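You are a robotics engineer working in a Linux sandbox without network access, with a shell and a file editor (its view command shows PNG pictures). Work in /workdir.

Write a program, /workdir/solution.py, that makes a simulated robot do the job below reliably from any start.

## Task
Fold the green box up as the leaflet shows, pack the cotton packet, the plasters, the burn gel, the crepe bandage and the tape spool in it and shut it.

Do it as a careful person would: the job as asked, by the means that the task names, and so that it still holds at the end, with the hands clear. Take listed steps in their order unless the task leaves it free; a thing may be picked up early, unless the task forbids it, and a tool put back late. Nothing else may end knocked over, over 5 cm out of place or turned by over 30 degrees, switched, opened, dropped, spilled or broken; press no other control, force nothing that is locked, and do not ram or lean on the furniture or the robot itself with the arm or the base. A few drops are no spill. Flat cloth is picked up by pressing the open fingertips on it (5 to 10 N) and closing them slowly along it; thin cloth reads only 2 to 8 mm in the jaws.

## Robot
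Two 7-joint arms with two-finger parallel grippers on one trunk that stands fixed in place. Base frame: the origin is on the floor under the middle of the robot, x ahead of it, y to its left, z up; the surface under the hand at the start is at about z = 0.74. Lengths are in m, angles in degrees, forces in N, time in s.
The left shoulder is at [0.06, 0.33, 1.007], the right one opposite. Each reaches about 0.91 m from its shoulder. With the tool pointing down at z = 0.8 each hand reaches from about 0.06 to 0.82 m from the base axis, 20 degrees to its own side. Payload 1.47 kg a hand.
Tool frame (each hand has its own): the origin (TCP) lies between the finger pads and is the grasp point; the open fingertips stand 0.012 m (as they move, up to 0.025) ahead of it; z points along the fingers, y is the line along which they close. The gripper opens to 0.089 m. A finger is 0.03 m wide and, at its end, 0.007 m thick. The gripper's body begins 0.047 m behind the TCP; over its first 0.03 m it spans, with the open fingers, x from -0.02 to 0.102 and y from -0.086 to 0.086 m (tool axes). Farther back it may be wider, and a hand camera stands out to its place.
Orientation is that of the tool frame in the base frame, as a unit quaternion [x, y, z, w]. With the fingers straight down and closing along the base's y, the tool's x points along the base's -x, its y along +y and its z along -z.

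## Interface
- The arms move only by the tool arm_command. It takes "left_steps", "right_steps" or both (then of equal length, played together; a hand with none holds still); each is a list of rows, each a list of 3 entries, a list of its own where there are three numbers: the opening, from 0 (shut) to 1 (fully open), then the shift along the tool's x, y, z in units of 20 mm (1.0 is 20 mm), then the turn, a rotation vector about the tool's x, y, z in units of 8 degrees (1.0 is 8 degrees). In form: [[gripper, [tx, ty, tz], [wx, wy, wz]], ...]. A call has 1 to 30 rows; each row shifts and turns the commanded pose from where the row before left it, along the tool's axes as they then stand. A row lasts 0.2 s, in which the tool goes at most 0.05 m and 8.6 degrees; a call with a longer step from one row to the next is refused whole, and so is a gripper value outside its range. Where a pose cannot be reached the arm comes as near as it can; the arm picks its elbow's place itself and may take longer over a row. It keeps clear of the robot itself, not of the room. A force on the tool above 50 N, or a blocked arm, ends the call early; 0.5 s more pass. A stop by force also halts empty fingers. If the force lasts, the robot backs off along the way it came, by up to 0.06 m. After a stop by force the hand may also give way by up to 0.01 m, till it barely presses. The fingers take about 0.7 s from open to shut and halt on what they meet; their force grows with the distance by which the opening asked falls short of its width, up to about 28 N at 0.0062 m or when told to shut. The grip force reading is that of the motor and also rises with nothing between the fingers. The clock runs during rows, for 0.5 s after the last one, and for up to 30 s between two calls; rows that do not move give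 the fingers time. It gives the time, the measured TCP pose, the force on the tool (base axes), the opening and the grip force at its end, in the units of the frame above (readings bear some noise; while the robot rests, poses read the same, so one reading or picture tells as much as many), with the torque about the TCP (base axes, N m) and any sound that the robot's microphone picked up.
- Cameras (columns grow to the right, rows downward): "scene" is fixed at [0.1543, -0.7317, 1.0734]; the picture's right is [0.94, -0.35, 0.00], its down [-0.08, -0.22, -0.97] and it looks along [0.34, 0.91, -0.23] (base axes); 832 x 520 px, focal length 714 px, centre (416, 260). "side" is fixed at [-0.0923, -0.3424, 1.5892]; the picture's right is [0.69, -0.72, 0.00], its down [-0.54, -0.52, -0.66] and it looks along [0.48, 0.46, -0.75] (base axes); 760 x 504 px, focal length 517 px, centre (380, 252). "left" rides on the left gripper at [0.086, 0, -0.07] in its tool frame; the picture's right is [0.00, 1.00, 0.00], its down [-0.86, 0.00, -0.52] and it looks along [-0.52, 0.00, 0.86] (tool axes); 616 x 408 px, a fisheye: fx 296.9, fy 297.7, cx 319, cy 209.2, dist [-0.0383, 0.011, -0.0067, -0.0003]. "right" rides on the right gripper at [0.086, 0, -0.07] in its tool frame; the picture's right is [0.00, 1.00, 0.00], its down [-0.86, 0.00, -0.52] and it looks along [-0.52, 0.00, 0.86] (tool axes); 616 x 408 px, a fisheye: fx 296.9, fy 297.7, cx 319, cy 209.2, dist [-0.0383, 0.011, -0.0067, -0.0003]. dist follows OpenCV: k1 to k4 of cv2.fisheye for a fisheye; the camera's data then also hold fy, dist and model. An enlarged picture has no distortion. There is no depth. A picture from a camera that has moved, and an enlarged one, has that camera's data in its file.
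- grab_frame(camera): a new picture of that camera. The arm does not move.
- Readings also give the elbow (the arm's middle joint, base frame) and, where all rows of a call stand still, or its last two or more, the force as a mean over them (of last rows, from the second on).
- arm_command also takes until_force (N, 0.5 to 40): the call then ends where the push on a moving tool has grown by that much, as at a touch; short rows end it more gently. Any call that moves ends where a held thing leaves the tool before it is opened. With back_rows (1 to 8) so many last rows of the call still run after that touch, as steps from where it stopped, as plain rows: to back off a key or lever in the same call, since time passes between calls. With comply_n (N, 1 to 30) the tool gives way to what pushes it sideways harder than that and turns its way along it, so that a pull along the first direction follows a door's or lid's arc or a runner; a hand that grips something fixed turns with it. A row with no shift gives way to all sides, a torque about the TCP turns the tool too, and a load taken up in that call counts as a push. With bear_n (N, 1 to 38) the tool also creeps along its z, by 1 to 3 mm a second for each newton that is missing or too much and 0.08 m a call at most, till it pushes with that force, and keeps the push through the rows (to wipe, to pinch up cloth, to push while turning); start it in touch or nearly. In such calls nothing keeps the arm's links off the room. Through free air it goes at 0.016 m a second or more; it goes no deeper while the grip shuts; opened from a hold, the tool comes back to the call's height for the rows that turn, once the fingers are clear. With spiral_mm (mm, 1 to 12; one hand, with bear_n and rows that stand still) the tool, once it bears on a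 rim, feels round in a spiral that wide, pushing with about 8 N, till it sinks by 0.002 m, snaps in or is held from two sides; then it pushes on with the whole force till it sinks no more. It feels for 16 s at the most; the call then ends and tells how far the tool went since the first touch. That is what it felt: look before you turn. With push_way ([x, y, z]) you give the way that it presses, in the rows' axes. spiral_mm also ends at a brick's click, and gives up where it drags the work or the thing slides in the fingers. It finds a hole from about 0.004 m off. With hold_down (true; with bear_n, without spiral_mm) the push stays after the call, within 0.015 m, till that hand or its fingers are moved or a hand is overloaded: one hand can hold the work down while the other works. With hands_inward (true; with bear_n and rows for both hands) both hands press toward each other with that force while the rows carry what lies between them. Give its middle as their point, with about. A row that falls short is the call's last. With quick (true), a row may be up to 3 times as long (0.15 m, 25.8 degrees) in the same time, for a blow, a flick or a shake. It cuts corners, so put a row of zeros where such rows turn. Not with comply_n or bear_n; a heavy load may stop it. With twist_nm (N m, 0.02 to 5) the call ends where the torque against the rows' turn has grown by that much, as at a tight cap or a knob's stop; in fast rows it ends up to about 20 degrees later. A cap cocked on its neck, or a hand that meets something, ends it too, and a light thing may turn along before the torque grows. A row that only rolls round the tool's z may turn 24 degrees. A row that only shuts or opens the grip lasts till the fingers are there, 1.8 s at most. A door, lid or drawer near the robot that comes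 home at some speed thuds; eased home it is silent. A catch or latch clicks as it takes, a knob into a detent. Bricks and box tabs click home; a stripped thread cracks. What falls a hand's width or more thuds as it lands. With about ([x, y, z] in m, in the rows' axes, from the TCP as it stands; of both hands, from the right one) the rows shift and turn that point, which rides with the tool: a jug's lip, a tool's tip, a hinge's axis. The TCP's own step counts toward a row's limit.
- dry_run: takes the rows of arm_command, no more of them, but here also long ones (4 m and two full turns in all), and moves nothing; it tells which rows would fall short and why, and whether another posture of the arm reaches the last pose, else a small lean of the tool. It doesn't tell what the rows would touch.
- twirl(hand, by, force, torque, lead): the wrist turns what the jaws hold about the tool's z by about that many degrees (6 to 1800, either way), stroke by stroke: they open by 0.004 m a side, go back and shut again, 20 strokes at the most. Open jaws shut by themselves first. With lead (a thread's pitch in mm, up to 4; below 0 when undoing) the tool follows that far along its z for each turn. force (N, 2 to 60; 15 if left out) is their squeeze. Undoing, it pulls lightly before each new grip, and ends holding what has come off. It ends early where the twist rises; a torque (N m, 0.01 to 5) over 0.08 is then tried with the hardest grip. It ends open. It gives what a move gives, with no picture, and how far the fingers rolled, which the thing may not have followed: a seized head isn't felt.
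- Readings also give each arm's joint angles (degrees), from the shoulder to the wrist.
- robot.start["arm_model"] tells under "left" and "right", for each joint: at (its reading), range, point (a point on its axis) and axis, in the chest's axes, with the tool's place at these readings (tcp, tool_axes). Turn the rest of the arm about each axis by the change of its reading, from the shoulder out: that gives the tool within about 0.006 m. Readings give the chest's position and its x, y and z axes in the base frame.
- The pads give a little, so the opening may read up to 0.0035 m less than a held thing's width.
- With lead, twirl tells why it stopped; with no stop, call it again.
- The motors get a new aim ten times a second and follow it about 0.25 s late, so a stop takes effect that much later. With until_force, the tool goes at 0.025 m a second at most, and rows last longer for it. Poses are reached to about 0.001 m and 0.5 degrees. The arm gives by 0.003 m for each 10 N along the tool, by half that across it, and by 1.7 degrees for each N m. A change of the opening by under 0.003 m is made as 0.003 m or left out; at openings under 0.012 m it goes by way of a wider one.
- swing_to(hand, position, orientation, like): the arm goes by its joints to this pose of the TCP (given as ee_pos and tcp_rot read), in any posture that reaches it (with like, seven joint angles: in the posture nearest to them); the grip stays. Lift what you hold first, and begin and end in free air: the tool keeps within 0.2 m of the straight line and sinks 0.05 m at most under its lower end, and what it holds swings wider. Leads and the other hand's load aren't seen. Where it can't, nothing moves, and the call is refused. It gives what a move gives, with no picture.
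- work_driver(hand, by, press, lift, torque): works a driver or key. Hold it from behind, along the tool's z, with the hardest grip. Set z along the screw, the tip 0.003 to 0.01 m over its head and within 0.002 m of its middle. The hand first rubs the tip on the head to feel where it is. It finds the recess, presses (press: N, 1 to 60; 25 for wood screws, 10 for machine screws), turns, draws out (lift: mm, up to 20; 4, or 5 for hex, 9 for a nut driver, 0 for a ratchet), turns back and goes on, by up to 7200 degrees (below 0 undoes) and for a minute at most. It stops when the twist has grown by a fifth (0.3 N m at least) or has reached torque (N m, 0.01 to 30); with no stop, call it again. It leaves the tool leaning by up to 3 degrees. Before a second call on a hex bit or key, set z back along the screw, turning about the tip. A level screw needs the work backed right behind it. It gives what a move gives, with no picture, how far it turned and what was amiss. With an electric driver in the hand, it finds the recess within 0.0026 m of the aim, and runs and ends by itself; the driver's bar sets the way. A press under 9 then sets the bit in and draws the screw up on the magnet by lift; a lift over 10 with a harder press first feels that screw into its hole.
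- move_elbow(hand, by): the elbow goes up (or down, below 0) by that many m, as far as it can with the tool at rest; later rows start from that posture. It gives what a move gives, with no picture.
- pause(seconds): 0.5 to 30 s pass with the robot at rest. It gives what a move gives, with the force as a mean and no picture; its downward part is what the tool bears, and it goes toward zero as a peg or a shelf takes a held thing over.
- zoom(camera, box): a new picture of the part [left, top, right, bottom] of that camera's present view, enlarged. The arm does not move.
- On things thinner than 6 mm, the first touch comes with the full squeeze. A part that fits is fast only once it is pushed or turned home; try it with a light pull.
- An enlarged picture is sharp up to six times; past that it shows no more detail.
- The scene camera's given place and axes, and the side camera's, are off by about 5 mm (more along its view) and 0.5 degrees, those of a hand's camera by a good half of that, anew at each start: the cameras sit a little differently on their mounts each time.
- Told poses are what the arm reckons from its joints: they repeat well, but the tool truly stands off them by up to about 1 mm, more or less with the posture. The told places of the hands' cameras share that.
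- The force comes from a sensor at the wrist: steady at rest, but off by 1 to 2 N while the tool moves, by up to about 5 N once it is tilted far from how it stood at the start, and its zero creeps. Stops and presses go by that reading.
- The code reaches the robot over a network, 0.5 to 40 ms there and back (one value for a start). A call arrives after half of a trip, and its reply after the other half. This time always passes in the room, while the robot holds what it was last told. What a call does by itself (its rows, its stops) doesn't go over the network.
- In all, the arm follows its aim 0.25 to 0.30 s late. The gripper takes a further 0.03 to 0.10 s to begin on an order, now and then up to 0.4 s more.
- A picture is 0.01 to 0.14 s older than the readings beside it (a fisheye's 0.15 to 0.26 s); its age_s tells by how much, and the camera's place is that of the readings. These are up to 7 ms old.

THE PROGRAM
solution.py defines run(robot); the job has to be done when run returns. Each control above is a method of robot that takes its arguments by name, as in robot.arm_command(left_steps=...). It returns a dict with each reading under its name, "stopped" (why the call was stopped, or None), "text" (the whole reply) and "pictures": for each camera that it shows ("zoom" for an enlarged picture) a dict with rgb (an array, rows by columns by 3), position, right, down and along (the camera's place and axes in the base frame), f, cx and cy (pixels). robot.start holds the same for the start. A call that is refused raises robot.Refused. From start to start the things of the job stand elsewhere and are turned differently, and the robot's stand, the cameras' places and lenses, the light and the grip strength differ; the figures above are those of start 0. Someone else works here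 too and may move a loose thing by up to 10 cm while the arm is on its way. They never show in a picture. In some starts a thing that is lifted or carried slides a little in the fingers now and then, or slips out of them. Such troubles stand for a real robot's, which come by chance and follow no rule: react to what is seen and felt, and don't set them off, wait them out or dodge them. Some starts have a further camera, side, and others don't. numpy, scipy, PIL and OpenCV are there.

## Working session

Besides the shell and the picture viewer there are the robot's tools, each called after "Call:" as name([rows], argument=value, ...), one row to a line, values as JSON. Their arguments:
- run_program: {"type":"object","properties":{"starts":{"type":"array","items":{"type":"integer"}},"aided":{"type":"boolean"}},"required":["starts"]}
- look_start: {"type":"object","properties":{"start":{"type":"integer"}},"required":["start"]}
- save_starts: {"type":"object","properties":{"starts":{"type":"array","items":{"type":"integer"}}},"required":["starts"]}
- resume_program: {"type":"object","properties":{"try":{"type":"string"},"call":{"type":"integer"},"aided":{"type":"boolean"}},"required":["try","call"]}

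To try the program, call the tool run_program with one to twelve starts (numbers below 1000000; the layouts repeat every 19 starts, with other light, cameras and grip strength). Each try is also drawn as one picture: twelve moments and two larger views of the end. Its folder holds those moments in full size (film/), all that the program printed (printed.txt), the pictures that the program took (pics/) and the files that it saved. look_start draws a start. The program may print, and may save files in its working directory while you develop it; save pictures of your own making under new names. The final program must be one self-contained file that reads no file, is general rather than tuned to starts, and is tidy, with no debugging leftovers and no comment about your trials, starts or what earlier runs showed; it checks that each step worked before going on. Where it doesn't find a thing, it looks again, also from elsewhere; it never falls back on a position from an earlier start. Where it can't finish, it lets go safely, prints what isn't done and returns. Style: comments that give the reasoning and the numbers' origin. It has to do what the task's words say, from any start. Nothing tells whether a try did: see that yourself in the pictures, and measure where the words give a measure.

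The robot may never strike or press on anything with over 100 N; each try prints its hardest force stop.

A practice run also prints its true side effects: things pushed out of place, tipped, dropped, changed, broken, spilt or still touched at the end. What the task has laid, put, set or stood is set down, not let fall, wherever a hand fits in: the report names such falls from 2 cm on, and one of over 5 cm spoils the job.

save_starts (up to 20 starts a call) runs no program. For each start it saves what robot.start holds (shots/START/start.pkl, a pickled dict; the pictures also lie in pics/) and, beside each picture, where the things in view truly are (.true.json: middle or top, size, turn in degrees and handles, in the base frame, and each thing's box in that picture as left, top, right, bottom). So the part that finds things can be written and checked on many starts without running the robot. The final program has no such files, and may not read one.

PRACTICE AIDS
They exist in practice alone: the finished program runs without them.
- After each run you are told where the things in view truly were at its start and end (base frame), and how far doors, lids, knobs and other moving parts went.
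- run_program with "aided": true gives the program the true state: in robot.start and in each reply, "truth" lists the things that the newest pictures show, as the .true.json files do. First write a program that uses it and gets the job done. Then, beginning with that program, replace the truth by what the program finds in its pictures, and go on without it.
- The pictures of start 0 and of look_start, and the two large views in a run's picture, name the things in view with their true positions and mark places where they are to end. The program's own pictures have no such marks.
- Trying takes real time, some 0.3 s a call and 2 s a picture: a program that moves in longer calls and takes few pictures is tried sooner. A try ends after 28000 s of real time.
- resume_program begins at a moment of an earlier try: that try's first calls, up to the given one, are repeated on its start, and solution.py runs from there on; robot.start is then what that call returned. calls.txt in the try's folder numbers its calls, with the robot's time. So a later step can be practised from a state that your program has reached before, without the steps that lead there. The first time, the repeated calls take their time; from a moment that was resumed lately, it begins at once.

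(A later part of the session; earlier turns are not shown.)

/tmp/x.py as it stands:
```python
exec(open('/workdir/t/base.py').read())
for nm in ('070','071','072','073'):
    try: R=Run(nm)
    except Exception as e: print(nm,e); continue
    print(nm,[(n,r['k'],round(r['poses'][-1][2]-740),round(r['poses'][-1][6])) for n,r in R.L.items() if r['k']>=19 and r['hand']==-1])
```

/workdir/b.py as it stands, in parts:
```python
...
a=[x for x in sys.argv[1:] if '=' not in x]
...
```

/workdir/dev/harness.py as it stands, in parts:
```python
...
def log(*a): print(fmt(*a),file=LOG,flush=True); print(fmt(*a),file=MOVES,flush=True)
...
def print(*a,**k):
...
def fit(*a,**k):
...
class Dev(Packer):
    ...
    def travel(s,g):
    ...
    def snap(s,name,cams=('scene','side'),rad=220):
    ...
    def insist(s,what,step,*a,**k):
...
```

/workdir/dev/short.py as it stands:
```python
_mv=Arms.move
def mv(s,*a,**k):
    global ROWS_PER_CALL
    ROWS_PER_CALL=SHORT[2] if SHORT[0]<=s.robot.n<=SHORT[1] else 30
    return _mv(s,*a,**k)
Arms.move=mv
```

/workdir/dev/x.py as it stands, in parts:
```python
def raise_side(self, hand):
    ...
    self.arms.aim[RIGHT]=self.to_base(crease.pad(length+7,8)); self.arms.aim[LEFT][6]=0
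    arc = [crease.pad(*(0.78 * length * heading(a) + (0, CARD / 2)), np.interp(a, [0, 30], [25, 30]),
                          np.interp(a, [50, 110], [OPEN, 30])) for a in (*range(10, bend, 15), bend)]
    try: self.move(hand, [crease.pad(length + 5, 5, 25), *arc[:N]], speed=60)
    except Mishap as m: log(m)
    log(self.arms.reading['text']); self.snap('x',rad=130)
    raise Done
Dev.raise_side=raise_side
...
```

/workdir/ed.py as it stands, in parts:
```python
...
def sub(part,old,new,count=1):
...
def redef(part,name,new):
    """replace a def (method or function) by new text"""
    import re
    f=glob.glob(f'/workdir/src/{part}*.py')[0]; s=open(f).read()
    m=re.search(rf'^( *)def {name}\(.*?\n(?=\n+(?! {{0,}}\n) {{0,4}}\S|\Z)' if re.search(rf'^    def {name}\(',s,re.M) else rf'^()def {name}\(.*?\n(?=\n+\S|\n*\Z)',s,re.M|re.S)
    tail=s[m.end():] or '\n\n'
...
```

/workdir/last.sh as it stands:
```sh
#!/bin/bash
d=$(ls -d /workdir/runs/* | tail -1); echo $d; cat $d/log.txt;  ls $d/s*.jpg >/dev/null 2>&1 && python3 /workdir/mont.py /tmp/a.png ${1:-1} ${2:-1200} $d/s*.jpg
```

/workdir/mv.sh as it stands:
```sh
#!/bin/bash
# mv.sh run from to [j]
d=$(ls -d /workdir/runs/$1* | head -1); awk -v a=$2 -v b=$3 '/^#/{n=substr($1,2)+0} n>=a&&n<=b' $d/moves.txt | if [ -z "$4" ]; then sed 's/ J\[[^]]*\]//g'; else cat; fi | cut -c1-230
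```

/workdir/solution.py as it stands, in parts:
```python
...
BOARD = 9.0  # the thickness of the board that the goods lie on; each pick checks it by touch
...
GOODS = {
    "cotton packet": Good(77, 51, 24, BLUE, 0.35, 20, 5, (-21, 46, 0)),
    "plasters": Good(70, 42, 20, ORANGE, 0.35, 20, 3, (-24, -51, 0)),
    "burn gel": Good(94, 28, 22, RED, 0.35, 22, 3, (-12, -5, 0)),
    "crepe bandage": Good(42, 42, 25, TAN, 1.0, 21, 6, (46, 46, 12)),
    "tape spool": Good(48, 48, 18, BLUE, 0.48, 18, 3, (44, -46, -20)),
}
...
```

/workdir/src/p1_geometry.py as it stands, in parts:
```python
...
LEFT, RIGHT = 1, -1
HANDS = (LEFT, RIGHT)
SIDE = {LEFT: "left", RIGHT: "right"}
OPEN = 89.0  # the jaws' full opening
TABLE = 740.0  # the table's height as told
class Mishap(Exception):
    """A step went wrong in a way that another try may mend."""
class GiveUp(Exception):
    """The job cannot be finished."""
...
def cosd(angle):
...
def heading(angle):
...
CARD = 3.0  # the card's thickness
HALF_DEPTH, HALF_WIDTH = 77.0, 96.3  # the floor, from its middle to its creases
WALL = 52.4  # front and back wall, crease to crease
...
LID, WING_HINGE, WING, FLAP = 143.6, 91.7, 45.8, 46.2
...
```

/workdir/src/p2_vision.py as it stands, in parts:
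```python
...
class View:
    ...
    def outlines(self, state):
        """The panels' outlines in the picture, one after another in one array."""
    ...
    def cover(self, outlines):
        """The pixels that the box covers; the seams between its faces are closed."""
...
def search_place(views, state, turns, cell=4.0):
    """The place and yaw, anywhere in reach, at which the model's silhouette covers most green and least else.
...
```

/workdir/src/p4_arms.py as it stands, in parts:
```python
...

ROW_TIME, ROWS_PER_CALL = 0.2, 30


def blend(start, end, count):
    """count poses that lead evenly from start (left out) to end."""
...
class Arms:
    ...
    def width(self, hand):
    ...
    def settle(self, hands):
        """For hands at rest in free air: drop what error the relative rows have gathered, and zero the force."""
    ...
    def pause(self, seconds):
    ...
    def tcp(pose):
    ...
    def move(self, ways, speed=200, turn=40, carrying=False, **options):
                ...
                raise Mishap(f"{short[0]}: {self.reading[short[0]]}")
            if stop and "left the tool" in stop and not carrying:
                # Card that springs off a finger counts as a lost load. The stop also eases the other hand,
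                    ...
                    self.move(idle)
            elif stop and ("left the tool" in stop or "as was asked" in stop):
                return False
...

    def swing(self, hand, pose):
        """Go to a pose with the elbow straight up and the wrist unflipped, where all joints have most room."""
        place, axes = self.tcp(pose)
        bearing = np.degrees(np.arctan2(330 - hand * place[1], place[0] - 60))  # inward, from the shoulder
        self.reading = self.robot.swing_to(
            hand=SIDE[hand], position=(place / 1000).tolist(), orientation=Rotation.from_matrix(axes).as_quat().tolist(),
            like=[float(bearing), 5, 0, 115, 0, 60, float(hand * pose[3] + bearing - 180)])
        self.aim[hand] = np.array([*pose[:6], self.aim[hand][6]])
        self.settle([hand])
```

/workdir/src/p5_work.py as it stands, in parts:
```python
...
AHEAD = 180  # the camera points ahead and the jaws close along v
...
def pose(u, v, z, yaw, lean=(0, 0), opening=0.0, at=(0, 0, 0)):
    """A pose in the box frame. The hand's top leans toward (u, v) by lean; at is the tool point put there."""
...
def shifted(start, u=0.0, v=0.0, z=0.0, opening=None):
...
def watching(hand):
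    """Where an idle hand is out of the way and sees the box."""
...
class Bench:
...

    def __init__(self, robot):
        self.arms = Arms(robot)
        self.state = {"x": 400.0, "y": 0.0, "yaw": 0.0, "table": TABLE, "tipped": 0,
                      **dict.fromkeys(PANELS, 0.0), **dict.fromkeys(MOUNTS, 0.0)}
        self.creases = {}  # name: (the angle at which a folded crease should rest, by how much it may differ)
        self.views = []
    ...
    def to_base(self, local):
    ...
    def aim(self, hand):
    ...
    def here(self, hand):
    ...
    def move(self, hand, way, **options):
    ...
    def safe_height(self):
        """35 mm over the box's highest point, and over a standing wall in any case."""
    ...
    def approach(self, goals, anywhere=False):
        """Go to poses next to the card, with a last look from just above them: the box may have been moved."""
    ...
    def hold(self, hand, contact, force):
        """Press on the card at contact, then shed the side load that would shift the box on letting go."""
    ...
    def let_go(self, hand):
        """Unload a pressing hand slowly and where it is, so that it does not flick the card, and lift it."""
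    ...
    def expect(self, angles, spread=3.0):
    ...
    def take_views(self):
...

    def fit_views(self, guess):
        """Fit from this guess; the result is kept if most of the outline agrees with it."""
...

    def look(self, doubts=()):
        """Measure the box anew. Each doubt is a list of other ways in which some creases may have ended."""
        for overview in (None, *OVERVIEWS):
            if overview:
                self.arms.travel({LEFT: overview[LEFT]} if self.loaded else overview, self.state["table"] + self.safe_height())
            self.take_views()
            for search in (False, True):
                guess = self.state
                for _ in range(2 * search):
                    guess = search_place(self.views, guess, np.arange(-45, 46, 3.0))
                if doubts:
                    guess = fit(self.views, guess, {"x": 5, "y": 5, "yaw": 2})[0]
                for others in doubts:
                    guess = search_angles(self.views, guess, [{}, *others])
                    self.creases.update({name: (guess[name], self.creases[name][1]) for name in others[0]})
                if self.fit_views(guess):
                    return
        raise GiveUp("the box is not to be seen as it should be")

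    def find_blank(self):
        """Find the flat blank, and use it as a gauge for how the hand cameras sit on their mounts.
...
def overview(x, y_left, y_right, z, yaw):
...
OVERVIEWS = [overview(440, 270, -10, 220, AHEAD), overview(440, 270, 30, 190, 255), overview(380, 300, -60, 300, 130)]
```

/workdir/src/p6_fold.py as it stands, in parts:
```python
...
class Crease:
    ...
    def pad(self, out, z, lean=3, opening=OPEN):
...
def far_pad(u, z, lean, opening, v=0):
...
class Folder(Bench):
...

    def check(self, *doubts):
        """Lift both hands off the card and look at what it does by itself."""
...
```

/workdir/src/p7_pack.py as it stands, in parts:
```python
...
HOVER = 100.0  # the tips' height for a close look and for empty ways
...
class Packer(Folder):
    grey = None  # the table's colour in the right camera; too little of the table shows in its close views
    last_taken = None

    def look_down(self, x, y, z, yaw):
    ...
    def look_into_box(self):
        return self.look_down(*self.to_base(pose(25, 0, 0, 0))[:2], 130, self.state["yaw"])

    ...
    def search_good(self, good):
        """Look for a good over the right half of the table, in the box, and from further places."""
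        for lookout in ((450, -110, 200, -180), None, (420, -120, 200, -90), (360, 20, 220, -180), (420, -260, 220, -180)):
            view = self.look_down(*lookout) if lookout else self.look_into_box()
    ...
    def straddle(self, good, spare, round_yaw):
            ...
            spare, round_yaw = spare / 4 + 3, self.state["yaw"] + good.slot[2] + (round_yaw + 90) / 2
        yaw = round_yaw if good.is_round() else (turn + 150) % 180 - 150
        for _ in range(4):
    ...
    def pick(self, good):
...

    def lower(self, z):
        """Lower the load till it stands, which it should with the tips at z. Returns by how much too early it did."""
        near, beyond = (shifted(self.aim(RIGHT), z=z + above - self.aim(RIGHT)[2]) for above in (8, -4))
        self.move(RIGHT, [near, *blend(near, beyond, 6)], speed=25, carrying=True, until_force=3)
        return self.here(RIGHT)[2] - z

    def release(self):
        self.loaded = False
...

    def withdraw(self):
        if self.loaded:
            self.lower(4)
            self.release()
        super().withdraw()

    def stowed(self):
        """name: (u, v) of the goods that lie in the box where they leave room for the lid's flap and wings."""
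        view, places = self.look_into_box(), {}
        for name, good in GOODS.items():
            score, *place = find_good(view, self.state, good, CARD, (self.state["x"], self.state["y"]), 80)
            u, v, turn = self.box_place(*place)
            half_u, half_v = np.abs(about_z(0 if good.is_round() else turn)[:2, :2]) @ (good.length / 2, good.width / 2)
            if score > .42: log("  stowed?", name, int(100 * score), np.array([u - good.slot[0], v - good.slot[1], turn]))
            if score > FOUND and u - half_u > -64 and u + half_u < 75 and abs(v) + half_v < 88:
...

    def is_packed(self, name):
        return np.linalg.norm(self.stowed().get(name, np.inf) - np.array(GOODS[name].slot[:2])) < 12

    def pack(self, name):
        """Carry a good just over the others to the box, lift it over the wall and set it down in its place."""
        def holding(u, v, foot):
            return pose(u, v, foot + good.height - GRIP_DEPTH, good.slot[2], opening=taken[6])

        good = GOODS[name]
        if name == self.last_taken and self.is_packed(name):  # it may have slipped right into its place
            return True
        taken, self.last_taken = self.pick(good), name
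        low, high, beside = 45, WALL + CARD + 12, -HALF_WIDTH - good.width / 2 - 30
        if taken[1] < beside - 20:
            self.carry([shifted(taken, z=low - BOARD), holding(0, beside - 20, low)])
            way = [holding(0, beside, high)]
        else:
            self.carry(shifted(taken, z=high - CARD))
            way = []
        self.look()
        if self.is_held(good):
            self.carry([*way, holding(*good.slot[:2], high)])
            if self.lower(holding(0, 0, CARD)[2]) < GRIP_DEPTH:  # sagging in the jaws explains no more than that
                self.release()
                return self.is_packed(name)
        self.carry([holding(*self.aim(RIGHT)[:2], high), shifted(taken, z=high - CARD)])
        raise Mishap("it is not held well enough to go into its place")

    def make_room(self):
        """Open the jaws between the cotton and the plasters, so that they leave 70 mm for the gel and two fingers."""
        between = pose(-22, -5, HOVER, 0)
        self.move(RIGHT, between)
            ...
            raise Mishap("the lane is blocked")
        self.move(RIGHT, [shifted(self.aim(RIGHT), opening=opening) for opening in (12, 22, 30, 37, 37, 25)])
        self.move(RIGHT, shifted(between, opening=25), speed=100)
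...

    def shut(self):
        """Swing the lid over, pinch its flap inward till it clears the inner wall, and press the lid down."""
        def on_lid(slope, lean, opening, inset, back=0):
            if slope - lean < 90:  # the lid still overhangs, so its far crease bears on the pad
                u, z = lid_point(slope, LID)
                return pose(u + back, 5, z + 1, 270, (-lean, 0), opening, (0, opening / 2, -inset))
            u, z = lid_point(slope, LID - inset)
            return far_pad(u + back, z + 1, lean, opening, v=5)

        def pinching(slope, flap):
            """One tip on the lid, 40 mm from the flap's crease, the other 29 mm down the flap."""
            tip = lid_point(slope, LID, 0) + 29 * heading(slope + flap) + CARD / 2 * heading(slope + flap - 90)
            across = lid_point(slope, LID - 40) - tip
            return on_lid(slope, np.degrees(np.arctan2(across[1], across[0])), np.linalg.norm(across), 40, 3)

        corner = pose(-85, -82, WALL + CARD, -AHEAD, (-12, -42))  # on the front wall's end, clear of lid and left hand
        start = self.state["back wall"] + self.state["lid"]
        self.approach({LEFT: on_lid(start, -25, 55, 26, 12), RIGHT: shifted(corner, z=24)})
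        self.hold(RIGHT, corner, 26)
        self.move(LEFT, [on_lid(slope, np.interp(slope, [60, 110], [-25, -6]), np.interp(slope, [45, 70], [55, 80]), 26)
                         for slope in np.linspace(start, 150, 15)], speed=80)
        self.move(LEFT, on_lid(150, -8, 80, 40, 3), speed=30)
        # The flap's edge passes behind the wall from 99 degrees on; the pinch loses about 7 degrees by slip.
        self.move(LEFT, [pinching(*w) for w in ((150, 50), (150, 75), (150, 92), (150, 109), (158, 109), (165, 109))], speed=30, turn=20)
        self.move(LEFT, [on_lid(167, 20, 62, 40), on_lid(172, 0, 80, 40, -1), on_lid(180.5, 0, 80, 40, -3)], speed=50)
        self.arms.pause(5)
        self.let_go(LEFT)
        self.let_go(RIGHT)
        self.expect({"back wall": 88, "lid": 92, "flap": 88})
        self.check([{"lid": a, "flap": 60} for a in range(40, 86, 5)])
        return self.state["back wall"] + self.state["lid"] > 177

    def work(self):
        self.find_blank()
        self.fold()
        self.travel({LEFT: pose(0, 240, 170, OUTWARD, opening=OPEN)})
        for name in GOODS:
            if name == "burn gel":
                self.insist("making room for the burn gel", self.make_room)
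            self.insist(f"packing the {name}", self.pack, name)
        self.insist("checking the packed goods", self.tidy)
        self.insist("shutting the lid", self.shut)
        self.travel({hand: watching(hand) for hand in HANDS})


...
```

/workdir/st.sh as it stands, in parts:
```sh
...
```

Call:
resume_program(try="083_start6", call=70, aided=true)

```text
start 6: the program ran to its end; ended at 104 s after 5 calls; force stops 1, the hardest at 50 N; side effects: aid box is still touched; aid box right side is still touched; picture: runs/084_start6/film.png
truly, at the start (base frame, m): green box middle [0.379, 0.168, 0.741], turned -107.0 degrees; cotton packet middle [0.465, -0.063, 0.761], turned -71.0 degrees; green box inside top [0.381, 0.167, 0.743], turned -107.0 degrees; plasters middle [0.401, -0.166, 0.759], turned -85.0 degrees; burn gel middle [0.286, -0.139, 0.76], turned -75.0 degrees; crepe bandage middle [0.483, -0.157, 0.761], turned -79.0 degrees; tape spool middle [0.368, -0.073, 0.758], turned -79.0 degrees; goods board middle [0.382, -0.121, 0.744], turned -79.0 degrees; green box back wall middle [0.478, 0.137, 0.741], turned to -0.0 degrees (shut 90.0, open 0.0); green box right back ear middle [0.44, 0.02, 0.741], turned to 0.0 degrees (shut 90.0, open 0.0); green box lid middle [0.571, 0.107, 0.741], turned to 0.0 degrees (shut 90.0, open 0.0); green box right side middle [0.342, 0.05, 0.741], turned to 0.0 degrees (shut 90.0, open 0.0); green box left back ear middle [0.514, 0.254, 0.741], turned to 0.0 degrees (shut 90.0, open 0.0); green box right lid wing middle [0.541, -0.001, 0.741], turned to -0.0 degrees (shut 90.0, open 0.0); green box left side middle [0.416, 0.285, 0.741], turned to -0.0 degrees (shut 90.0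, open 0.0); green box front wall middle [0.281, 0.198, 0.741], turned to -0.0 degrees (shut 90.0, open 0.0)
truly, at the end (base frame, m): green box middle [0.404, 0.21, 0.741], turned -105.0 degrees; cotton packet middle [0.465, -0.063, 0.761], turned -71.0 degrees; green box inside top [0.406, 0.21, 0.743], turned -105.0 degrees; plasters middle [0.401, -0.166, 0.759], turned -85.0 degrees; burn gel middle [0.286, -0.139, 0.76], turned -75.0 degrees; crepe bandage middle [0.483, -0.157, 0.761], turned -79.0 degrees; tape spool middle [0.368, -0.073, 0.758], turned -79.0 degrees; green box right side middle [0.384, 0.135, 0.76], turned to 134.7 degrees (shut 90.0, open 0.0); green box left side middle [0.428, 0.302, 0.768], turned to 92.5 degrees (shut 90.0, open 0.0); green box right front ear middle [0.285, 0.159, 0.762], turned to -4.5 degrees (shut 90.0, open 0.0); green box right back ear middle [0.483, 0.107, 0.762], turned to -4.4 degrees (shut 90.0, open 0.0); green box front wall middle [0.304, 0.237, 0.742], turned to 0.1 degrees (shut 90.0, open 0.0); green box back wall middle [0.504, 0.184, 0.741], turned to 0.0 degrees (shut 90.0, open 0.0); green box left front ear middle [0.338, 0.343, 0.769], turned to -34.7 degrees (shut 90.0, open 0.0); green box left back ear middle [0.527, 0.294, 0.769], turned to -34.7 degrees (shut 90.0, open 0.0); green box wall top middle [0.275, 0.244, 0.742], turned to -0.0 degrees (shut 90.0, open 0.0)
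truly, parts that move: green box back wall turns from 90 (shut) to 0 (open) degrees: -0 at the start, -0 to -0 on the way, 0 at the end; green box right back ear turns from 90 (shut) to 0 (open) degrees: 0 at the start, -4.4 to 0 on the way, -4.4 at the end; green box lid turns from 90 (shut) to 0 (open) degrees: 0 at the start, 0 to 0 on the way, -0 at the end; green box right side turns from 90 (shut) to 0 (open) degrees: 0 at the start, 0 to 134.7 on the way, 134.7 at the end; green box left back ear turns from 90 (shut) to 0 (open) degrees: 0 at the start, -64.3 to 0 on the way, -34.7 at the end; green box right lid wing turns from 90 (shut) to 0 (open) degrees: -0 at the start, -0 to -0 on the way, -0 at the end; green box left side turns from 90 (shut) to 0 (open) degrees: -0 at the start, -0 to 156.5 on the way, 92.5 at the end; green box front wall turns from 90 (shut) to 0 (open) degrees: -0 at the start, -0 to 0.1 on the way, 0.1 at the end
```

```bash
cd /workdir; ./last.sh | cut -c1-200 | head -22; ./mv.sh 084 0 999
```

```text
/workdir/runs/084_start6
3 raising the right side #54 t99
stopped in row 17 (left hand): the force on the tool passed its limit at 50 N (the readings are from after the stop); the commanded pose is now the measured one
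clock: 103.5
left_ee_pos: [0.4125,0.2433,0.7712]
left_tcp_rot: [0.805,0.567,-0.128,0.121]
left_force: [-1.3,0.8,3.8]
left_wrist_torque: [0.01,0.05,0.01]
left_grip_width: 0.0
left_grasp_force: 21.2
left_joint angles: [15.3,6.4,-8.7,147.5,39.5,34.6,42.4]
left_elbow: [0.143,0.3151,1.292]
right_ee_pos: [0.3846,0.1401,0.7939]
right_tcp_rot: [0.96,-0.123,0.035,-0.25]
right_force: [-0.1,-0.9,2.8]
right_wrist_torque: [0,-0.01,-0.02]
right_grip_width: 0.0301
right_grasp_force: 0.0
right_joint angles: [34.3,26.4,23.1,127.3,30.8,0.9,36.7]
right_elbow: [0.192,-0.2149,1.2481]
right joints allow a turn about the tool's z of: [170,-290]
chest position: [-0.0001,0.0001,1.0069]
3 raising the right side #54 t99
#55 103.5 other [-1.6,0.4,3.8] R [-0.1,-49.5,32.2] F [0,-0.8,2.6] g30.1/0.0 LS=92 LFE=-35 LBE=-35 RS=135 RFE=-4 RBE=-4 box [404,210,0,-15] row 17 (left hand): the force on the tool passed its limit 
stopped in row 17 (left hand): the force on the tool passed its limit at 50 N (the readings are from after the stop); the commanded pose is now the measured one
clock: 103.5
left_ee_pos: [0.4125,0.2433,0.7712]
left_tcp_rot: [0.805,0.567,-0.128,0.121]
left_force: [-1.3,0.8,3.8]
left_wrist_torque: [0.01,0.05,0.01]
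left_grip_width: 0.0
left_grasp_force: 21.2
left_joint angles: [15.3,6.4,-8.7,147.5,39.5,34.6,42.4]
left_elbow: [0.143,0.3151,1.292]
right_ee_pos: [0.3846,0.1401,0.7939]
right_tcp_rot: [0.96,-0.123,0.035,-0.25]
right_force: [-0.1,-0.9,2.8]
right_wrist_torque: [0,-0.01,-0.02]
right_grip_width: 0.0301
right_grasp_force: 0.0
right_joint angles: [34.3,26.4,23.1,127.3,30.8,0.9,36.7]
right_elbow: [0.192,-0.2149,1.2481]
right joints allow a turn about the tool's z of: [170,-290]
chest position: [-0.0001,0.0001,1.0069]
chest axes: [[1,0.0001,0.0002],[-0.0001,1,0],[-0.0002,0,1]]
stops so far: 1,the hardest at 50 N
stopped in row 17 (left hand): the force on the tool passed its limit at 50 N (the readings are from after the stop); the commanded pose is now the measured one
end 59 real 9
```

View /tmp/a.png

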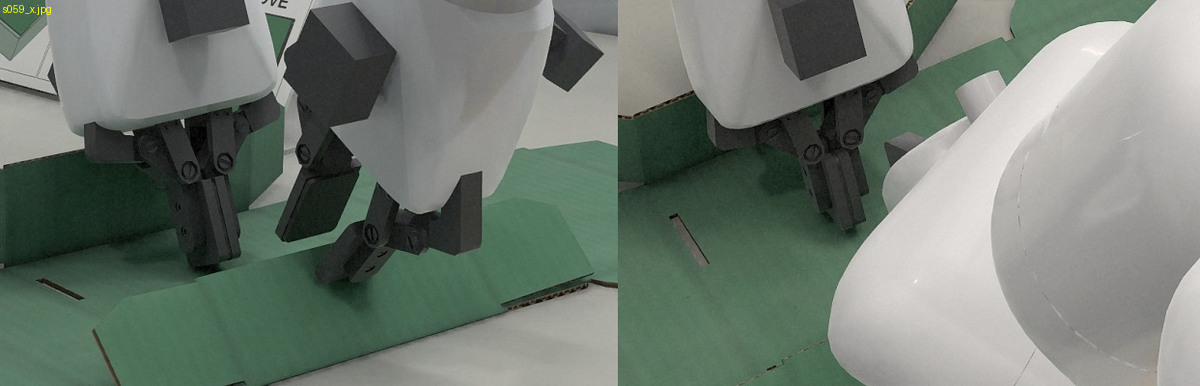

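```bash
cd /workdir; python3 - <<'E'
from ed import *
sub('dev/x.py',"for a in (*range(10, bend, 15), bend)]","for a in AA]")
sub('dev/x.py',"    log(self.arms.reading['text']); self.snap('x',rad=130)\n","")
sub('dev/x.py',"np.interp(a, [0, 30], [25, 30])","np.interp(a, [0, 30,80,120], [25, 30,30,LEAN])")
E
python3 b.py 083_start6 3 file=dev/x.py N=99 LEAN=30 "AA=(*range(10,125,15),*range(120,164,3))"
```

```text
/workdir/runs/083_start6 raising the right side call 54
```

Call:
resume_program(try="083_start6", call=70, aided=true)

```text
start 6: the program ran to its end; ended at 106 s after 1 calls; force stops 0; side effects: aid box is still touched; aid box right side is still touched; picture: runs/085_start6/film.png
truly, at the start (base frame, m): green box middle [0.379, 0.168, 0.741], turned -107.0 degrees; cotton packet middle [0.465, -0.063, 0.761], turned -71.0 degrees; green box inside top [0.381, 0.167, 0.743], turned -107.0 degrees; plasters middle [0.401, -0.166, 0.759], turned -85.0 degrees; burn gel middle [0.286, -0.139, 0.76], turned -75.0 degrees; crepe bandage middle [0.483, -0.157, 0.761], turned -79.0 degrees; tape spool middle [0.368, -0.073, 0.758], turned -79.0 degrees; goods board middle [0.382, -0.121, 0.744], turned -79.0 degrees; green box back wall middle [0.478, 0.137, 0.741], turned to -0.0 degrees (shut 90.0, open 0.0); green box right back ear middle [0.44, 0.02, 0.741], turned to 0.0 degrees (shut 90.0, open 0.0); green box lid middle [0.571, 0.107, 0.741], turned to 0.0 degrees (shut 90.0, open 0.0); green box right side middle [0.342, 0.05, 0.741], turned to 0.0 degrees (shut 90.0, open 0.0); green box left back ear middle [0.514, 0.254, 0.741], turned to 0.0 degrees (shut 90.0, open 0.0); green box right lid wing middle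 [0.541, -0.001, 0.741], turned to -0.0 degrees (shut 90.0, open 0.0); green box left side middle [0.416, 0.285, 0.741], turned to -0.0 degrees (shut 90.0, open 0.0); green box front wall middle [0.281, 0.198, 0.741], turned to -0.0 degrees (shut 90.0, open 0.0)
truly, at the end (base frame, m): green box middle [0.401, 0.201, 0.741], turned -105.0 degrees; cotton packet middle [0.465, -0.063, 0.761], turned -71.0 degrees; green box inside top [0.403, 0.2, 0.743], turned -105.0 degrees; plasters middle [0.401, -0.166, 0.759], turned -85.0 degrees; burn gel middle [0.286, -0.139, 0.76], turned -75.0 degrees; crepe bandage middle [0.483, -0.157, 0.761], turned -79.0 degrees; tape spool middle [0.368, -0.073, 0.758], turned -79.0 degrees; green box right side middle [0.383, 0.13, 0.755], turned to 149.2 degrees (shut 90.0, open 0.0); green box left side middle [0.425, 0.293, 0.768], turned to 92.7 degrees (shut 90.0, open 0.0); green box right front ear middle [0.286, 0.146, 0.769], turned to -34.7 degrees (shut 90.0, open 0.0); green box right back ear middle [0.475, 0.097, 0.769], turned to -34.6 degrees (shut 90.0, open 0.0); green box front wall middle [0.301, 0.227, 0.742], turned to 0.0 degrees (shut 90.0, open 0.0); green box back wall middle [0.501, 0.175, 0.741], turned to 0.0 degrees (shut 90.0, open 0.0); green box left front ear middle [0.335, 0.334, 0.769], turned to -34.7 degrees (shut 90.0, open 0.0); green box left back ear middle [0.524, 0.285, 0.769], turned to -34.7 degrees (shut 90.0, open 0.0); green box wall top middle [0.272, 0.235, 0.742], turned to -0.0 degrees (shut 90.0, open 0.0)
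truly, parts that move: green box back wall turns from 90 (shut) to 0 (open) degrees: -0 at the start, -0 to -0 on the way, 0 at the end; green box right back ear turns from 90 (shut) to 0 (open) degrees: 0 at the start, -34.6 to 0 on the way, -34.6 at the end; green box lid turns from 90 (shut) to 0 (open) degrees: 0 at the start, 0 to 0 on the way, 0 at the end; green box right side turns from 90 (shut) to 0 (open) degrees: 0 at the start, 0 to 149.2 on the way, 149.2 at the end; green box left back ear turns from 90 (shut) to 0 (open) degrees: 0 at the start, -34.7 to 0 on the way, -34.7 at the end; green box right lid wing turns from 90 (shut) to 0 (open) degrees: -0 at the start, -0 to -0 on the way, -0 at the end; green box left side turns from 90 (shut) to 0 (open) degrees: -0 at the start, -0 to 92.7 on the way, 92.7 at the end; green box front wall turns from 90 (shut) to 0 (open) degrees: -0 at the start, -0 to -0 on the way, 0 at the end
```

```bash
cd /workdir; ./mv.sh 085 0 999 j; python3 b.py 083_start6 3 file=dev/x.py file=dev/short.py "SHORT=(55,99,1)" N=99 LEAN=30 "AA=(*np.linspace(10,121,29),*range(124,164,3))"
```

```text
3 raising the right side #54 t99
#55 105.6 other [1.1,2.7,24.5] J[15,7,-9,147,40,35,42] R [0.3,-51.1,24.6] F [-2.7,-16.2,11.2] g32.3/5.7 J[34,28,23,127,31,0,36] LS=93 LFE=-35 LBE=-35 RS=149 RFE=-34 RBE=-34 box [401,201,0,-15] 
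end 55 real 9
/workdir/runs/083_start6 raising the right side call 54
```

Call:
resume_program(try="083_start6", call=70, aided=true)

```text
start 6: the program ran to its end; ended at 111 s after 2 calls; force stops 0; side effects: aid box is still touched; aid box right side is still touched; picture: runs/086_start6/film.png
truly, at the start (base frame, m): green box middle [0.379, 0.168, 0.741], turned -107.0 degrees; cotton packet middle [0.465, -0.063, 0.761], turned -71.0 degrees; green box inside top [0.381, 0.167, 0.743], turned -107.0 degrees; plasters middle [0.401, -0.166, 0.759], turned -85.0 degrees; burn gel middle [0.286, -0.139, 0.76], turned -75.0 degrees; crepe bandage middle [0.483, -0.157, 0.761], turned -79.0 degrees; tape spool middle [0.368, -0.073, 0.758], turned -79.0 degrees; goods board middle [0.382, -0.121, 0.744], turned -79.0 degrees; green box back wall middle [0.478, 0.137, 0.741], turned to -0.0 degrees (shut 90.0, open 0.0); green box right back ear middle [0.44, 0.02, 0.741], turned to 0.0 degrees (shut 90.0, open 0.0); green box lid middle [0.571, 0.107, 0.741], turned to 0.0 degrees (shut 90.0, open 0.0); green box right side middle [0.342, 0.05, 0.741], turned to 0.0 degrees (shut 90.0, open 0.0); green box left back ear middle [0.514, 0.254, 0.741], turned to 0.0 degrees (shut 90.0, open 0.0); green box right lid wing middle [0.541, -0.001, 0.741], turned to -0.0 degrees (shut 90.0, open 0.0); green box left side middle [0.416, 0.285, 0.741], turned to -0.0 degrees (shut 90.0, open 0.0); green box front wall middle [0.281, 0.198, 0.741], turned to -0.0 degrees (shut 90.0, open 0.0)
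truly, at the end (base frame, m): green box middle [0.401, 0.201, 0.741], turned -105.0 degrees; cotton packet middle [0.465, -0.063, 0.761], turned -71.0 degrees; green box inside top [0.403, 0.201, 0.743], turned -105.0 degrees; plasters middle [0.401, -0.166, 0.759], turned -85.0 degrees; burn gel middle [0.286, -0.139, 0.76], turned -75.0 degrees; crepe bandage middle [0.483, -0.157, 0.761], turned -79.0 degrees; tape spool middle [0.368, -0.073, 0.758], turned -79.0 degrees; green box right side middle [0.383, 0.13, 0.755], turned to 148.9 degrees (shut 90.0, open 0.0); green box left side middle [0.425, 0.293, 0.768], turned to 92.7 degrees (shut 90.0, open 0.0); green box right front ear middle [0.286, 0.146, 0.769], turned to -33.9 degrees (shut 90.0, open 0.0); green box right back ear middle [0.475, 0.097, 0.769], turned to -33.9 degrees (shut 90.0, open 0.0); green box front wall middle [0.301, 0.227, 0.742], turned to 0.0 degrees (shut 90.0, open 0.0); green box back wall middle [0.501, 0.175, 0.741], turned to 0.0 degrees (shut 90.0, open 0.0); green box left front ear middle [0.335, 0.334, 0.769], turned to -34.7 degrees (shut 90.0, open 0.0); green box left back ear middle [0.524, 0.285, 0.769], turned to -34.7 degrees (shut 90.0, open 0.0); green box wall top middle [0.272, 0.235, 0.742], turned to -0.0 degrees (shut 90.0, open 0.0)
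truly, parts that move: green box back wall turns from 90 (shut) to 0 (open) degrees: -0 at the start, -0 to -0 on the way, 0 at the end; green box right back ear turns from 90 (shut) to 0 (open) degrees: 0 at the start, -33.9 to 0 on the way, -33.9 at the end; green box lid turns from 90 (shut) to 0 (open) degrees: 0 at the start, 0 to 0 on the way, 0 at the end; green box right side turns from 90 (shut) to 0 (open) degrees: 0 at the start, 0 to 148.9 on the way, 148.9 at the end; green box left back ear turns from 90 (shut) to 0 (open) degrees: 0 at the start, -34.7 to 0 on the way, -34.7 at the end; green box right lid wing turns from 90 (shut) to 0 (open) degrees: -0 at the start, -0 to -0 on the way, -0 at the end; green box left side turns from 90 (shut) to 0 (open) degrees: -0 at the start, -0 to 92.7 on the way, 92.7 at the end; green box front wall turns from 90 (shut) to 0 (open) degrees: -0 at the start, -0 to -0 on the way, 0 at the end
```

```bash
cd /workdir; ./mv.sh 086 0 999
```

```text
3 raising the right side #54 t99
#55 106.8 other [0.9,1.5,25.2] R [0.1,-70.3,50] F [-1,-3.2,0.9] g30.7/1.3 LS=93 LFE=-35 LBE=-35 RS=107 box [401,201,0,-15] 
#56 110.8 other [1,2.8,24.7] R [0.3,-50.6,24.4] F [-2.6,-15.9,10.1] g33.3/6.2 RS=149 RFE=-34 RBE=-34 
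end 56 real 19
```

```bash
cd /workdir; ./st.sh 083_start12 22 | grep -v "search\|hover\|look\|stowed" | cut -c1-150 | head -16;  awk '/^24 /{on=1} on' runs/083_start12/moves.txt | cut -c1-150 | sed 's/^\(#[0-9]*\) [0-9.]* /\1 /; s/ F \[[^]]*\]//'; grep -h "held" runs/083*/log.txt | awk '{printf $2" "}'; grep -A6 "^25 " runs/083_start14/log.txt
```

```text
22 packing the burn gel #418 t584
#419 R [61.7,-265.7,200] F [0.2,-0.3,-0.3] g88.8/0.0 
#422 R [-116.9,-284.3,98.9] F [0,0.2,0.1] g88.8/0.1 
#425 R [-115.3,-282.7,67.5] F [-0.4,0.4,0.1] g54.0/0.0 
#426 R [-115.1,-283.1,9.1] F [-0.2,0,0.6] g54.0/0.0 row 16 (right hand): the force on the tool changed by as mu
#427 R [-115,-282.9,18.7] F [-0.1,0.1,-0.1] g27.5/6.9 
   moved burn gel [116,126,-9] 0
#428 R [-0.3,-160.4,54.6] F [0.1,-0.2,-0.4] g24.4/0.1 row 13 (right hand): the held thing left the tool; the comm
>> Trouble with packing the burn gel: it slipped out of the fingers
#429 L [-1.7,238.9,204.1] F [-0.2,0.2,-0.2] g88.4/0.0 R [-0.7,-160,54] F [-0.1,0,0] g36.3/0.0 
#430 L [-1.7,238.9,204.1] F [-0.2,0.1,-0.1] g88.4/0.2 R [0.1,-160.7,203.6] F [-0.3,0.3,0.1] g36.3/0.0 
#431 R [25.6,0,129.3] F [0.4,-0.7,0.2] g88.8/0.0 
#434 R [61.2,-264.5,199.6] F [-0.2,-0.5,0.5] g88.8/0.0 
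#437 R [4.1,-162.1,99] F [0.2,-0.1,-0.1] g88.8/0.0 
#440 R [-2.6,-157,67.7] F [-0.1,-0.2,0.2] g54.0/0.1 
JOINT 441 right [87,24,-41,129,28,36,-163]
24 packing the tape spool #475 t680
#476 R [63.7,-264.4,200.5] g88.4/0.0 J[120,30,-101,121,32,68,5] 
  search 91 [359.3,-69.2,-190]
#479 R [-27.9,-224.2,100.3] g88.4/0.1 J[143,15,-102,140,21,45,-65] 
  hover 90 [360.3,-69.2,-190]
#482 R [-26.9,-224.2,67.2] g73.5/0.1 J[129,9,-87,143,15,38,-60] 
#483 R [-25.7,-224.7,9.2] g73.5/0.8 J[102,20,-57,142,33,31,-74] row 16 (right hand): the force on the tool changed by as mu
#484 R [-27.6,-223.3,15.1] g47.7/17.4 J[105,17,-61,143,29,32,-70] 
   moved tape spool [29,53,37] 0
#485 R [0.1,-169.6,51.5] g47.7/17.5 J[93,17,-50,131,20,40,-130] 
  look 488 [390,156,-0] q0.98 err [-1.1,1.6,-0]
  held 59 [2.8,0.3]
   moved tape spool [46,125,22] 0
#490 R [43.3,-45.5,73.3] g47.7/17.1 J[84,36,-40,99,27,55,-128] 
   moved tape spool [0,1,-49] 0
#491 R [43.9,-45.3,24.4] g47.7/17.8 J[82,40,-38,100,31,50,-130] row 12 (right hand): the force on the tool changed by as mu
   moved tape spool [-72,-179,54] 0
#492 R [-28,-224.1,79.2] g47.7/17.6 J[140,10,-99,141,14,42,-60] 
>> Trouble with packing the tape spool: it is not held well enough to go into its place
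   moved tape spool [1,0,-65] 0
#493 R [-27,-224.2,13.5] g47.7/17.3 J[103,18,-60,142,29,32,-71] row 15 (right hand): the force on the tool changed by as mu
#494 R [-28,-224.1,13.7] g52.7/0.2 J[103,18,-59,142,29,32,-71] 
#495 R [-27.5,-224.3,100.2] g52.7/0.1 J[113,-13,-71,140,-18,46,-36] 
#496 L [-0.6,238.4,204.1] g88.4/0.0 J[-61,-37,43,142,26,68,51] R [-28.4,-224.5,100.5] F [0,-0.1,0.1] g64.9/0.1 J[113,-13,-72,
#497 L [-0.7,238.3,205.2] g88.4/0.1 J[-61,-37,43,142,26,68,51] R [-29,-225.1,205.2] F [-0.3,0.1,-0.1] g64.9/0.0 J[103,-26,-56
JOINT 498 right [175,-62,-94,95,-63,84,-78]
#498 R [16.7,-35.3,143.7] g85.3/0.1 J[175,-62,-94,95,-63,84,-78] 
>> Trouble with packing the tape spool: right hand out of reach,approached as far as the arm can: row 12 (row 12: joint 1 at its end (1 is at the shou
#499 L [-0.7,238.4,205.1] g88.4/0.0 J[-61,-37,43,142,26,68,51] R [16.1,-36.4,143.9] F [-0.2,0.2,-0.2] g88.8/0.0 J[175,-62,-94
#500 L [-0.7,238.4,205.1] g88.4/0.1 J[-61,-37,43,142,26,68,51] R [18,-36.6,175.9] F [0,0,-0.3] g88.8/0.0 J[175,-58,-93,93,-58
>> Stopped: right hand out of reach,approached as far as the arm can: row 2 (row 2: joint 1 at its end (1 is at the shoulder); short by 0.03 m and 0.0
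end 500 real 850
75 77 77 62 65 75 81 75 58 60 72 78 71 67 59 Trouble 75 80 73 64 69 77 79 74 70 69 75 73 78 77 68 62 73 78 70 69 72 77 85 75 72 72 25 checking the packed goods #522 t748
  stowed? cotton packet 86 [1.6,9,-1.3]
  stowed? plasters 97 [-1.5,-7.5,-0.4]
  stowed? burn gel 101 [1,-0.2,-0]
  stowed? crepe bandage 87 [8,1.6,-190]
  stowed? tape spool 92 [-0.4,1,-190]
  search 8 [307,-46.9,-190]
```

```bash
cd /workdir; python3 - <<'E'
from ed import *
sub('p6','''        arc = [crease.pad(*(0.78 * length * heading(a) + (0, CARD / 2)), np.interp(a, [0, 30], [25, 30]),
                          np.interp(a, [50, 110], [OPEN, 30])) for a in (*range(10, bend, 15), bend)]''','''        # From 120 degrees on, a side's ears wedge on the flat card and must be given time to yield.
        angles = [a for a in (*range(10, 120, 15), *range(120, 180, 3)) if a < bend] + [bend]
        arc = [crease.pad(*(0.78 * length * heading(a) + (0, CARD / 2)), np.interp(a, [0, 30], [25, 30]),
                          np.interp(a, [50, 110], [OPEN, 30])) for a in angles]''')
redef('p6','withdraw','''
    def withdraw(self):
        """Release whatever the jaws pinch, lift both hands straight up, and set the arms' postures anew."""
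        loose = {hand: shifted(self.here(hand), opening=min(self.arms.width(hand) + 12, OPEN)) for hand in HANDS}
        height = max(self.safe_height() + 50, 220)  # a swing may sink by 50 mm
        for hand, start in loose.items():
            with suppress(Mishap):
                self.move(hand, start)
        for hand in sorted(HANDS, key=lambda each: -loose[each][2]):  # the hand that holds the card down goes last
            with suppress(Mishap):
                self.move(hand, shifted(loose[hand], z=max(height - loose[hand][2], 0)), speed=100)
        for hand in sorted(HANDS, key=lambda each: -each * loose[each][1]):
            self.arms.swing(hand, overview(440, 290, -30, height, AHEAD)[hand])
''')
sub('p1','import re\n','import re\nfrom contextlib import suppress\n')
redef('p4','swing','''
    def swing(self, hand, pose):
        """Go to a pose with the elbow straight up and the wrist unflipped, where all joints have most room.

        If the robot finds no way there, the hand stays, and the rows that follow take it on from its present posture.
        """
        place, axes = self.tcp(pose)
        bearing = np.degrees(np.arctan2(330 - hand * place[1], place[0] - 60))  # inward, from the shoulder
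        with suppress(self.robot.Refused):
            self.reading = self.robot.swing_to(
                hand=SIDE[hand], position=(place / 1000).tolist(), orientation=Rotation.from_matrix(axes).as_quat().tolist(),
                like=[float(bearing), 5, 0, 115, 0, 60, float(hand * pose[3] + bearing - 180)])
            self.aim[hand] = np.array([*pose[:6], self.aim[hand][6]])
        self.settle([hand])
''')
redef('p5','look','''
    def look(self, doubts=()):
        """Measure the box anew. The doubts are other ways in which the creases last worked on may have ended."""
        for lookout in (None, *OVERVIEWS):
            if lookout:
                self.arms.travel({LEFT: lookout[LEFT]} if self.loaded else lookout, self.state["table"] + self.safe_height())
            self.take_views()
            for search in (False, True):
                guess = self.state
                for _ in range(2):
                    if doubts:
                        guess = search_angles(self.views, {**guess, **{name: self.state[name] for name in doubts[0]}}, doubts)
                    if search:
                        guess = search_place(self.views, guess, np.arange(-45, 46, 3.0))
                    elif doubts:
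                        guess = fit(self.views, guess, {"x": 5, "y": 5, "yaw": 2}, (16, 10, 6))[0]
                if self.fit_views(guess, {name: guess[name] for doubt in doubts[:1] for name in doubt}):
                    return
        raise GiveUp("the box is not to be seen as it should be")
''')
redef('p5','fit_views','''
    def fit_views(self, guess, angles):
        """Fit from this guess and these rest angles; the result is kept if most of the outline agrees with it."""
        creases = {name: (angles.get(name, angle), spread) for name, (angle, spread) in self.creases.items()}
        state, agreement = fit(self.views, {**guess, **{name: angle for name, (angle, _) in creases.items()}},
                               {"x": 5, "y": 5, "yaw": 2, **{name: spread for name, (_, spread) in creases.items()}})
        if agreement > 0.7:
            self.state, self.creases = state, creases
        return agreement > 0.7
''')
redef('p2','search_angles','''
def search_angles(views, state, others):
    """The state, or one of the other guesses at some creases' angles if its silhouette matches clearly better."""
    guesses = [state, *({**state, **other} for other in others)]
    scores = np.array([sum((view.cover(view.outlines(guess)) * view.vote).sum() for view in views) for guess in guesses])
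    scores[0] += 150  # pixels: a thin line along an edge is no evidence
    return guesses[scores.argmax()]
''')
sub('p6','def check(self, *doubts):','def check(self, doubts=()):')
sub('p3','(-21, 46, 0)','(-21, 46, -180)'); sub('p3','(-24, -51, 0)','(-24, -51, -180)'); sub('p3','(-12, -5, 0)','(-11, -6, -170)')
sub('p3','(46, 46, 12)','(46, 49, 12)'); sub('p3','(44, -46, -20)','(43, -49, -20)')
sub('p7','return self.look_down(*self.to_base(pose(25, 0, 0, 0))[:2], 130, self.state["yaw"])','return self.look_down(self.state["x"], self.state["y"], 130, self.state["yaw"] - AHEAD)')
sub('p7','(turn + 150) % 180 - 150','(turn + 210) % 180 - 210')
sub('p7','''    grey = None  # the table's colour in the right camera; too little of the table shows in its close views
    last_taken = None
''','''    def __init__(self, robot):
        super().__init__(robot)
        self.grey = None  # the table's colour in the right camera; too little of the table shows in its close views
        self.attempts = dict.fromkeys(GOODS, 0)
''')
redef('p7','is_packed','''
    def is_packed(self, name):
        """Whether a good lies near its place. Each further attempt is a risk, so it eases what counts as near."""
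        off = np.abs(self.stowed().get(name, np.inf) - np.array(GOODS[name].slot[:2]))
        return (off < np.array([5, 7]) * self.attempts[name]).all()
''')
redef('p7','pack','''
    def pack(self, name):
        """Carry a good just over the others to the box, lift it over the wall and set it down in its place."""
        def holding(u, v, foot):
            return pose(u, v, foot + good.height - GRIP_DEPTH, good.slot[2], opening=taken[6])

        good = GOODS[name]
        if self.attempts[name] and self.is_packed(name):  # it may have slipped right into its place
            return True
        self.attempts[name] += 1
        taken = self.pick(good)
        low, high, beside = 45, WALL + CARD + 12, -HALF_WIDTH - good.width / 2 - 30
        outside = taken[1] < beside - 20
        self.carry([shifted(taken, z=low - BOARD), holding(0, beside - 20, low)] if outside else shifted(taken, z=high - CARD))
        self.look()
        if self.is_held(good):
            if outside:
                self.carry(holding(0, beside, high))
            for dodge in ((0, 0), (-6, 0), (6, 0), (0, -6), (0, 6)):  # it may have slid in the jaws, or a neighbour lie askew
                self.carry([holding(*self.aim(RIGHT)[:2], high), holding(*np.add(good.slot[:2], dodge), high)])
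                if self.lower(holding(0, 0, CARD)[2]) < GRIP_DEPTH:  # sagging in the jaws explains no more than that
                    self.release()
                    return self.is_packed(name)
        self.carry([holding(*self.aim(RIGHT)[:2], high), shifted(taken, z=high - CARD)])
        raise Mishap("it is not held well enough to go into its place")
''')
redef('p7','lower','''
    def lower(self, z):
        """Lower the hand till it or its load touches, as it should with the tips at z. Returns how much too early it did."""
        near, beyond = (shifted(self.aim(RIGHT), z=z + above - self.aim(RIGHT)[2]) for above in (8, -4))
        self.carry([near, *blend(near, beyond, 6)], speed=25, until_force=3)
        return self.here(RIGHT)[2] - z
''')
redef('p7','carry','''
    def carry(self, way, speed=150, **options):
        if not self.move(RIGHT, way, speed=speed, carrying=True, **options) and LOST_LOAD in self.arms.reading["stopped"]:
            self.loaded = False
            raise Mishap("it slipped out of the fingers")
''')
sub('p4','"left the tool" in stop','LOST_LOAD in stop',0)
sub('p4','"as was asked" in stop','TOUCH in stop')
sub('p4','ROW_TIME, ROWS_PER_CALL = 0.2, 30\n','ROW_TIME, ROWS_PER_CALL = 0.2, 30\nLOST_LOAD, TOUCH = "left the tool", "as was asked"  # how the robot words these two reasons for a stop\n')
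sub('p7','pose(-22, -5, HOVER, 0)','pose(-22, -6, HOVER, -AHEAD)'); sub('p7','(12, 22, 30, 37, 37, 25)','(12, 22, 30, 36, 41, 41, 25)')
sub('p7','''        for lookout in ((450, -110, 200, -180), None,''','''        self.arms.travel({RIGHT: np.array([450, -110, TABLE + 200, -AHEAD, 0, 0, OPEN])}, TABLE + HOVER)
        self.arms.swing(RIGHT, self.arms.aim[RIGHT])  # the elbow wanders outward with each good
        for lookout in ((450, -110, 200, -180), None,''')
redef('p7','shut','''
    def shut(self):
        """Swing the lid over, pinch its flap inward till it clears the inner wall, and press the lid down."""
        def on_lid(slope, lean, opening, inset, back=0):
            if slope - lean < 90:  # the lid still overhangs, so its far crease bears on the pad
                u, z = lid_point(slope, LID)
                return pose(u + back, 5, z + 1, 270, (-lean, 0), opening, (0, opening / 2, -inset))
            u, z = lid_point(slope, LID - inset)
            return far_pad(u + back, z + 1, lean, opening, v=5)

        def swinging(slope, back=0):
            return on_lid(slope, np.interp(slope, [60, 110], [-25, -6]), np.interp(slope, [45, 70], [55, 80]), 26, back)

        def pinching(slope, flap, release=0.0):
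            """One tip on the lid, 40 mm from the flap's crease, the other 29 mm down the flap or lifting off it."""
            tip = lid_point(slope, LID, 0) + 29 * heading(slope + flap) + CARD / 2 * heading(slope + flap - 90)
            across = lid_point(slope, LID - 40) - tip
            pinch = np.array([np.degrees(np.arctan2(across[1], across[0])), np.linalg.norm(across), 40, 3])
            return on_lid(slope, *pinch + release * ((0, 80, 40, -3) - pinch))

        corner = pose(-85, -82, WALL + CARD, -AHEAD, (-12, -42))  # on the front wall's end, clear of lid and left hand
        start = self.state["back wall"] + self.state["lid"]
        self.approach({LEFT: swinging(start, 14 + 26 * max(cosd(max(start, 65)), 0)), RIGHT: shifted(corner, z=24)})
        self.hold(RIGHT, corner, 26)
        self.expect({"back wall": 50, "lid": 45, "flap": 65}, 6)  # where the lid springs back to if the flap does not hold
        self.move(LEFT, [swinging(slope) for slope in np.linspace(start, 150, 15)], speed=80)
        self.move(LEFT, on_lid(150, -8, 80, 40, 3), speed=30)
        # The flap's edge passes behind the wall from 99 degrees on; the pinch loses about 7 degrees by slip.
        self.move(LEFT, [pinching(*w) for w in ((150, 50), (150, 75), (150, 92), (150, 109), (158, 109), (165, 109))], speed=30, turn=20)
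        self.move(LEFT, [pinching(slope, 109, release) for slope, release in
                         ((166.5, 0.08), (168, 0.2), (170, 0.4), (172, 0.6), (174, 0.8), (176, 1), (180.5, 1))], speed=40, turn=25)
        self.arms.pause(5)
        self.let_go(LEFT)
        self.move(LEFT, [swinging(slope, 10) for slope in range(155, 69, -17)], speed=120)  # so a lid that follows is led back
        self.let_go(RIGHT)
        self.travel({hand: watching(hand) for hand in HANDS})
        self.look([{"back wall": 88, "lid": lid, "flap": 88} for lid in (92, 86, 80)]
                  + [{"back wall": wall, "lid": lid, "flap": 65} for wall in (40, 47, 54) for lid in range(0, 61, 6)])
        return self.state["back wall"] + self.state["lid"] > 177
''')
sub('p7','''        self.insist("shutting the lid", self.shut)
        self.travel({hand: watching(hand) for hand in HANDS})
''','''        self.insist("shutting the lid", self.shut)
''')
E
python3 - <<'E'
exec(open('/workdir/t/base.py').read())
for slope,rel in ((165,0),(166.5, 0.08), (168, 0.2), (170, 0.4), (172, 0.6), (174, 0.8), (176, 1)):
    flap=109; tip = lid_point(slope, LID, 0) + 29 * heading(slope + flap) + CARD / 2 * heading(slope + flap - 90)
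    far=lid_point(slope, LID - 40); a = far - tip; p=np.array([np.degrees(np.arctan2(a[1], a[0])), np.linalg.norm(a), 40, 3]); p+=rel*((0,80,40,-3)-p)
    print(slope,p,'near tip',far+(p[3],1)-p[1]*heading(p[0]),'crease',lid_point(slope,LID))
E
python3 b.py 083_start13 26 "ERR=(4,0,0)"
```

```text
165 [27.6 43.4 40.   3. ] near tip [-58.2  63. ] crease [-61.3  92.5]
166.5 [26.8 46.4 40.   2.5] near tip [-62.3  59.7] crease [-62.3  88.9]
168 [24.5 50.8 40.   1.8] near tip [-68.4  56.9] crease [-63.2  85.2]
170 [19.6 58.1 40.   0.6] near tip [-78.9  54.9] crease [-64.2  80.3]
172 [13.8 65.4 40.  -0.6] near tip [-89.5  55.2] crease [-65.   75.4]
174 [ 7.3 72.7 40.  -1.8] near tip [-99.8  58. ] crease [-65.7  70.4]
176 [ 0. 80. 40. -3.] near tip [-109.2   63.6] crease [-66.1  65.4]
/workdir/runs/083_start13 shutting the lid call 469
```

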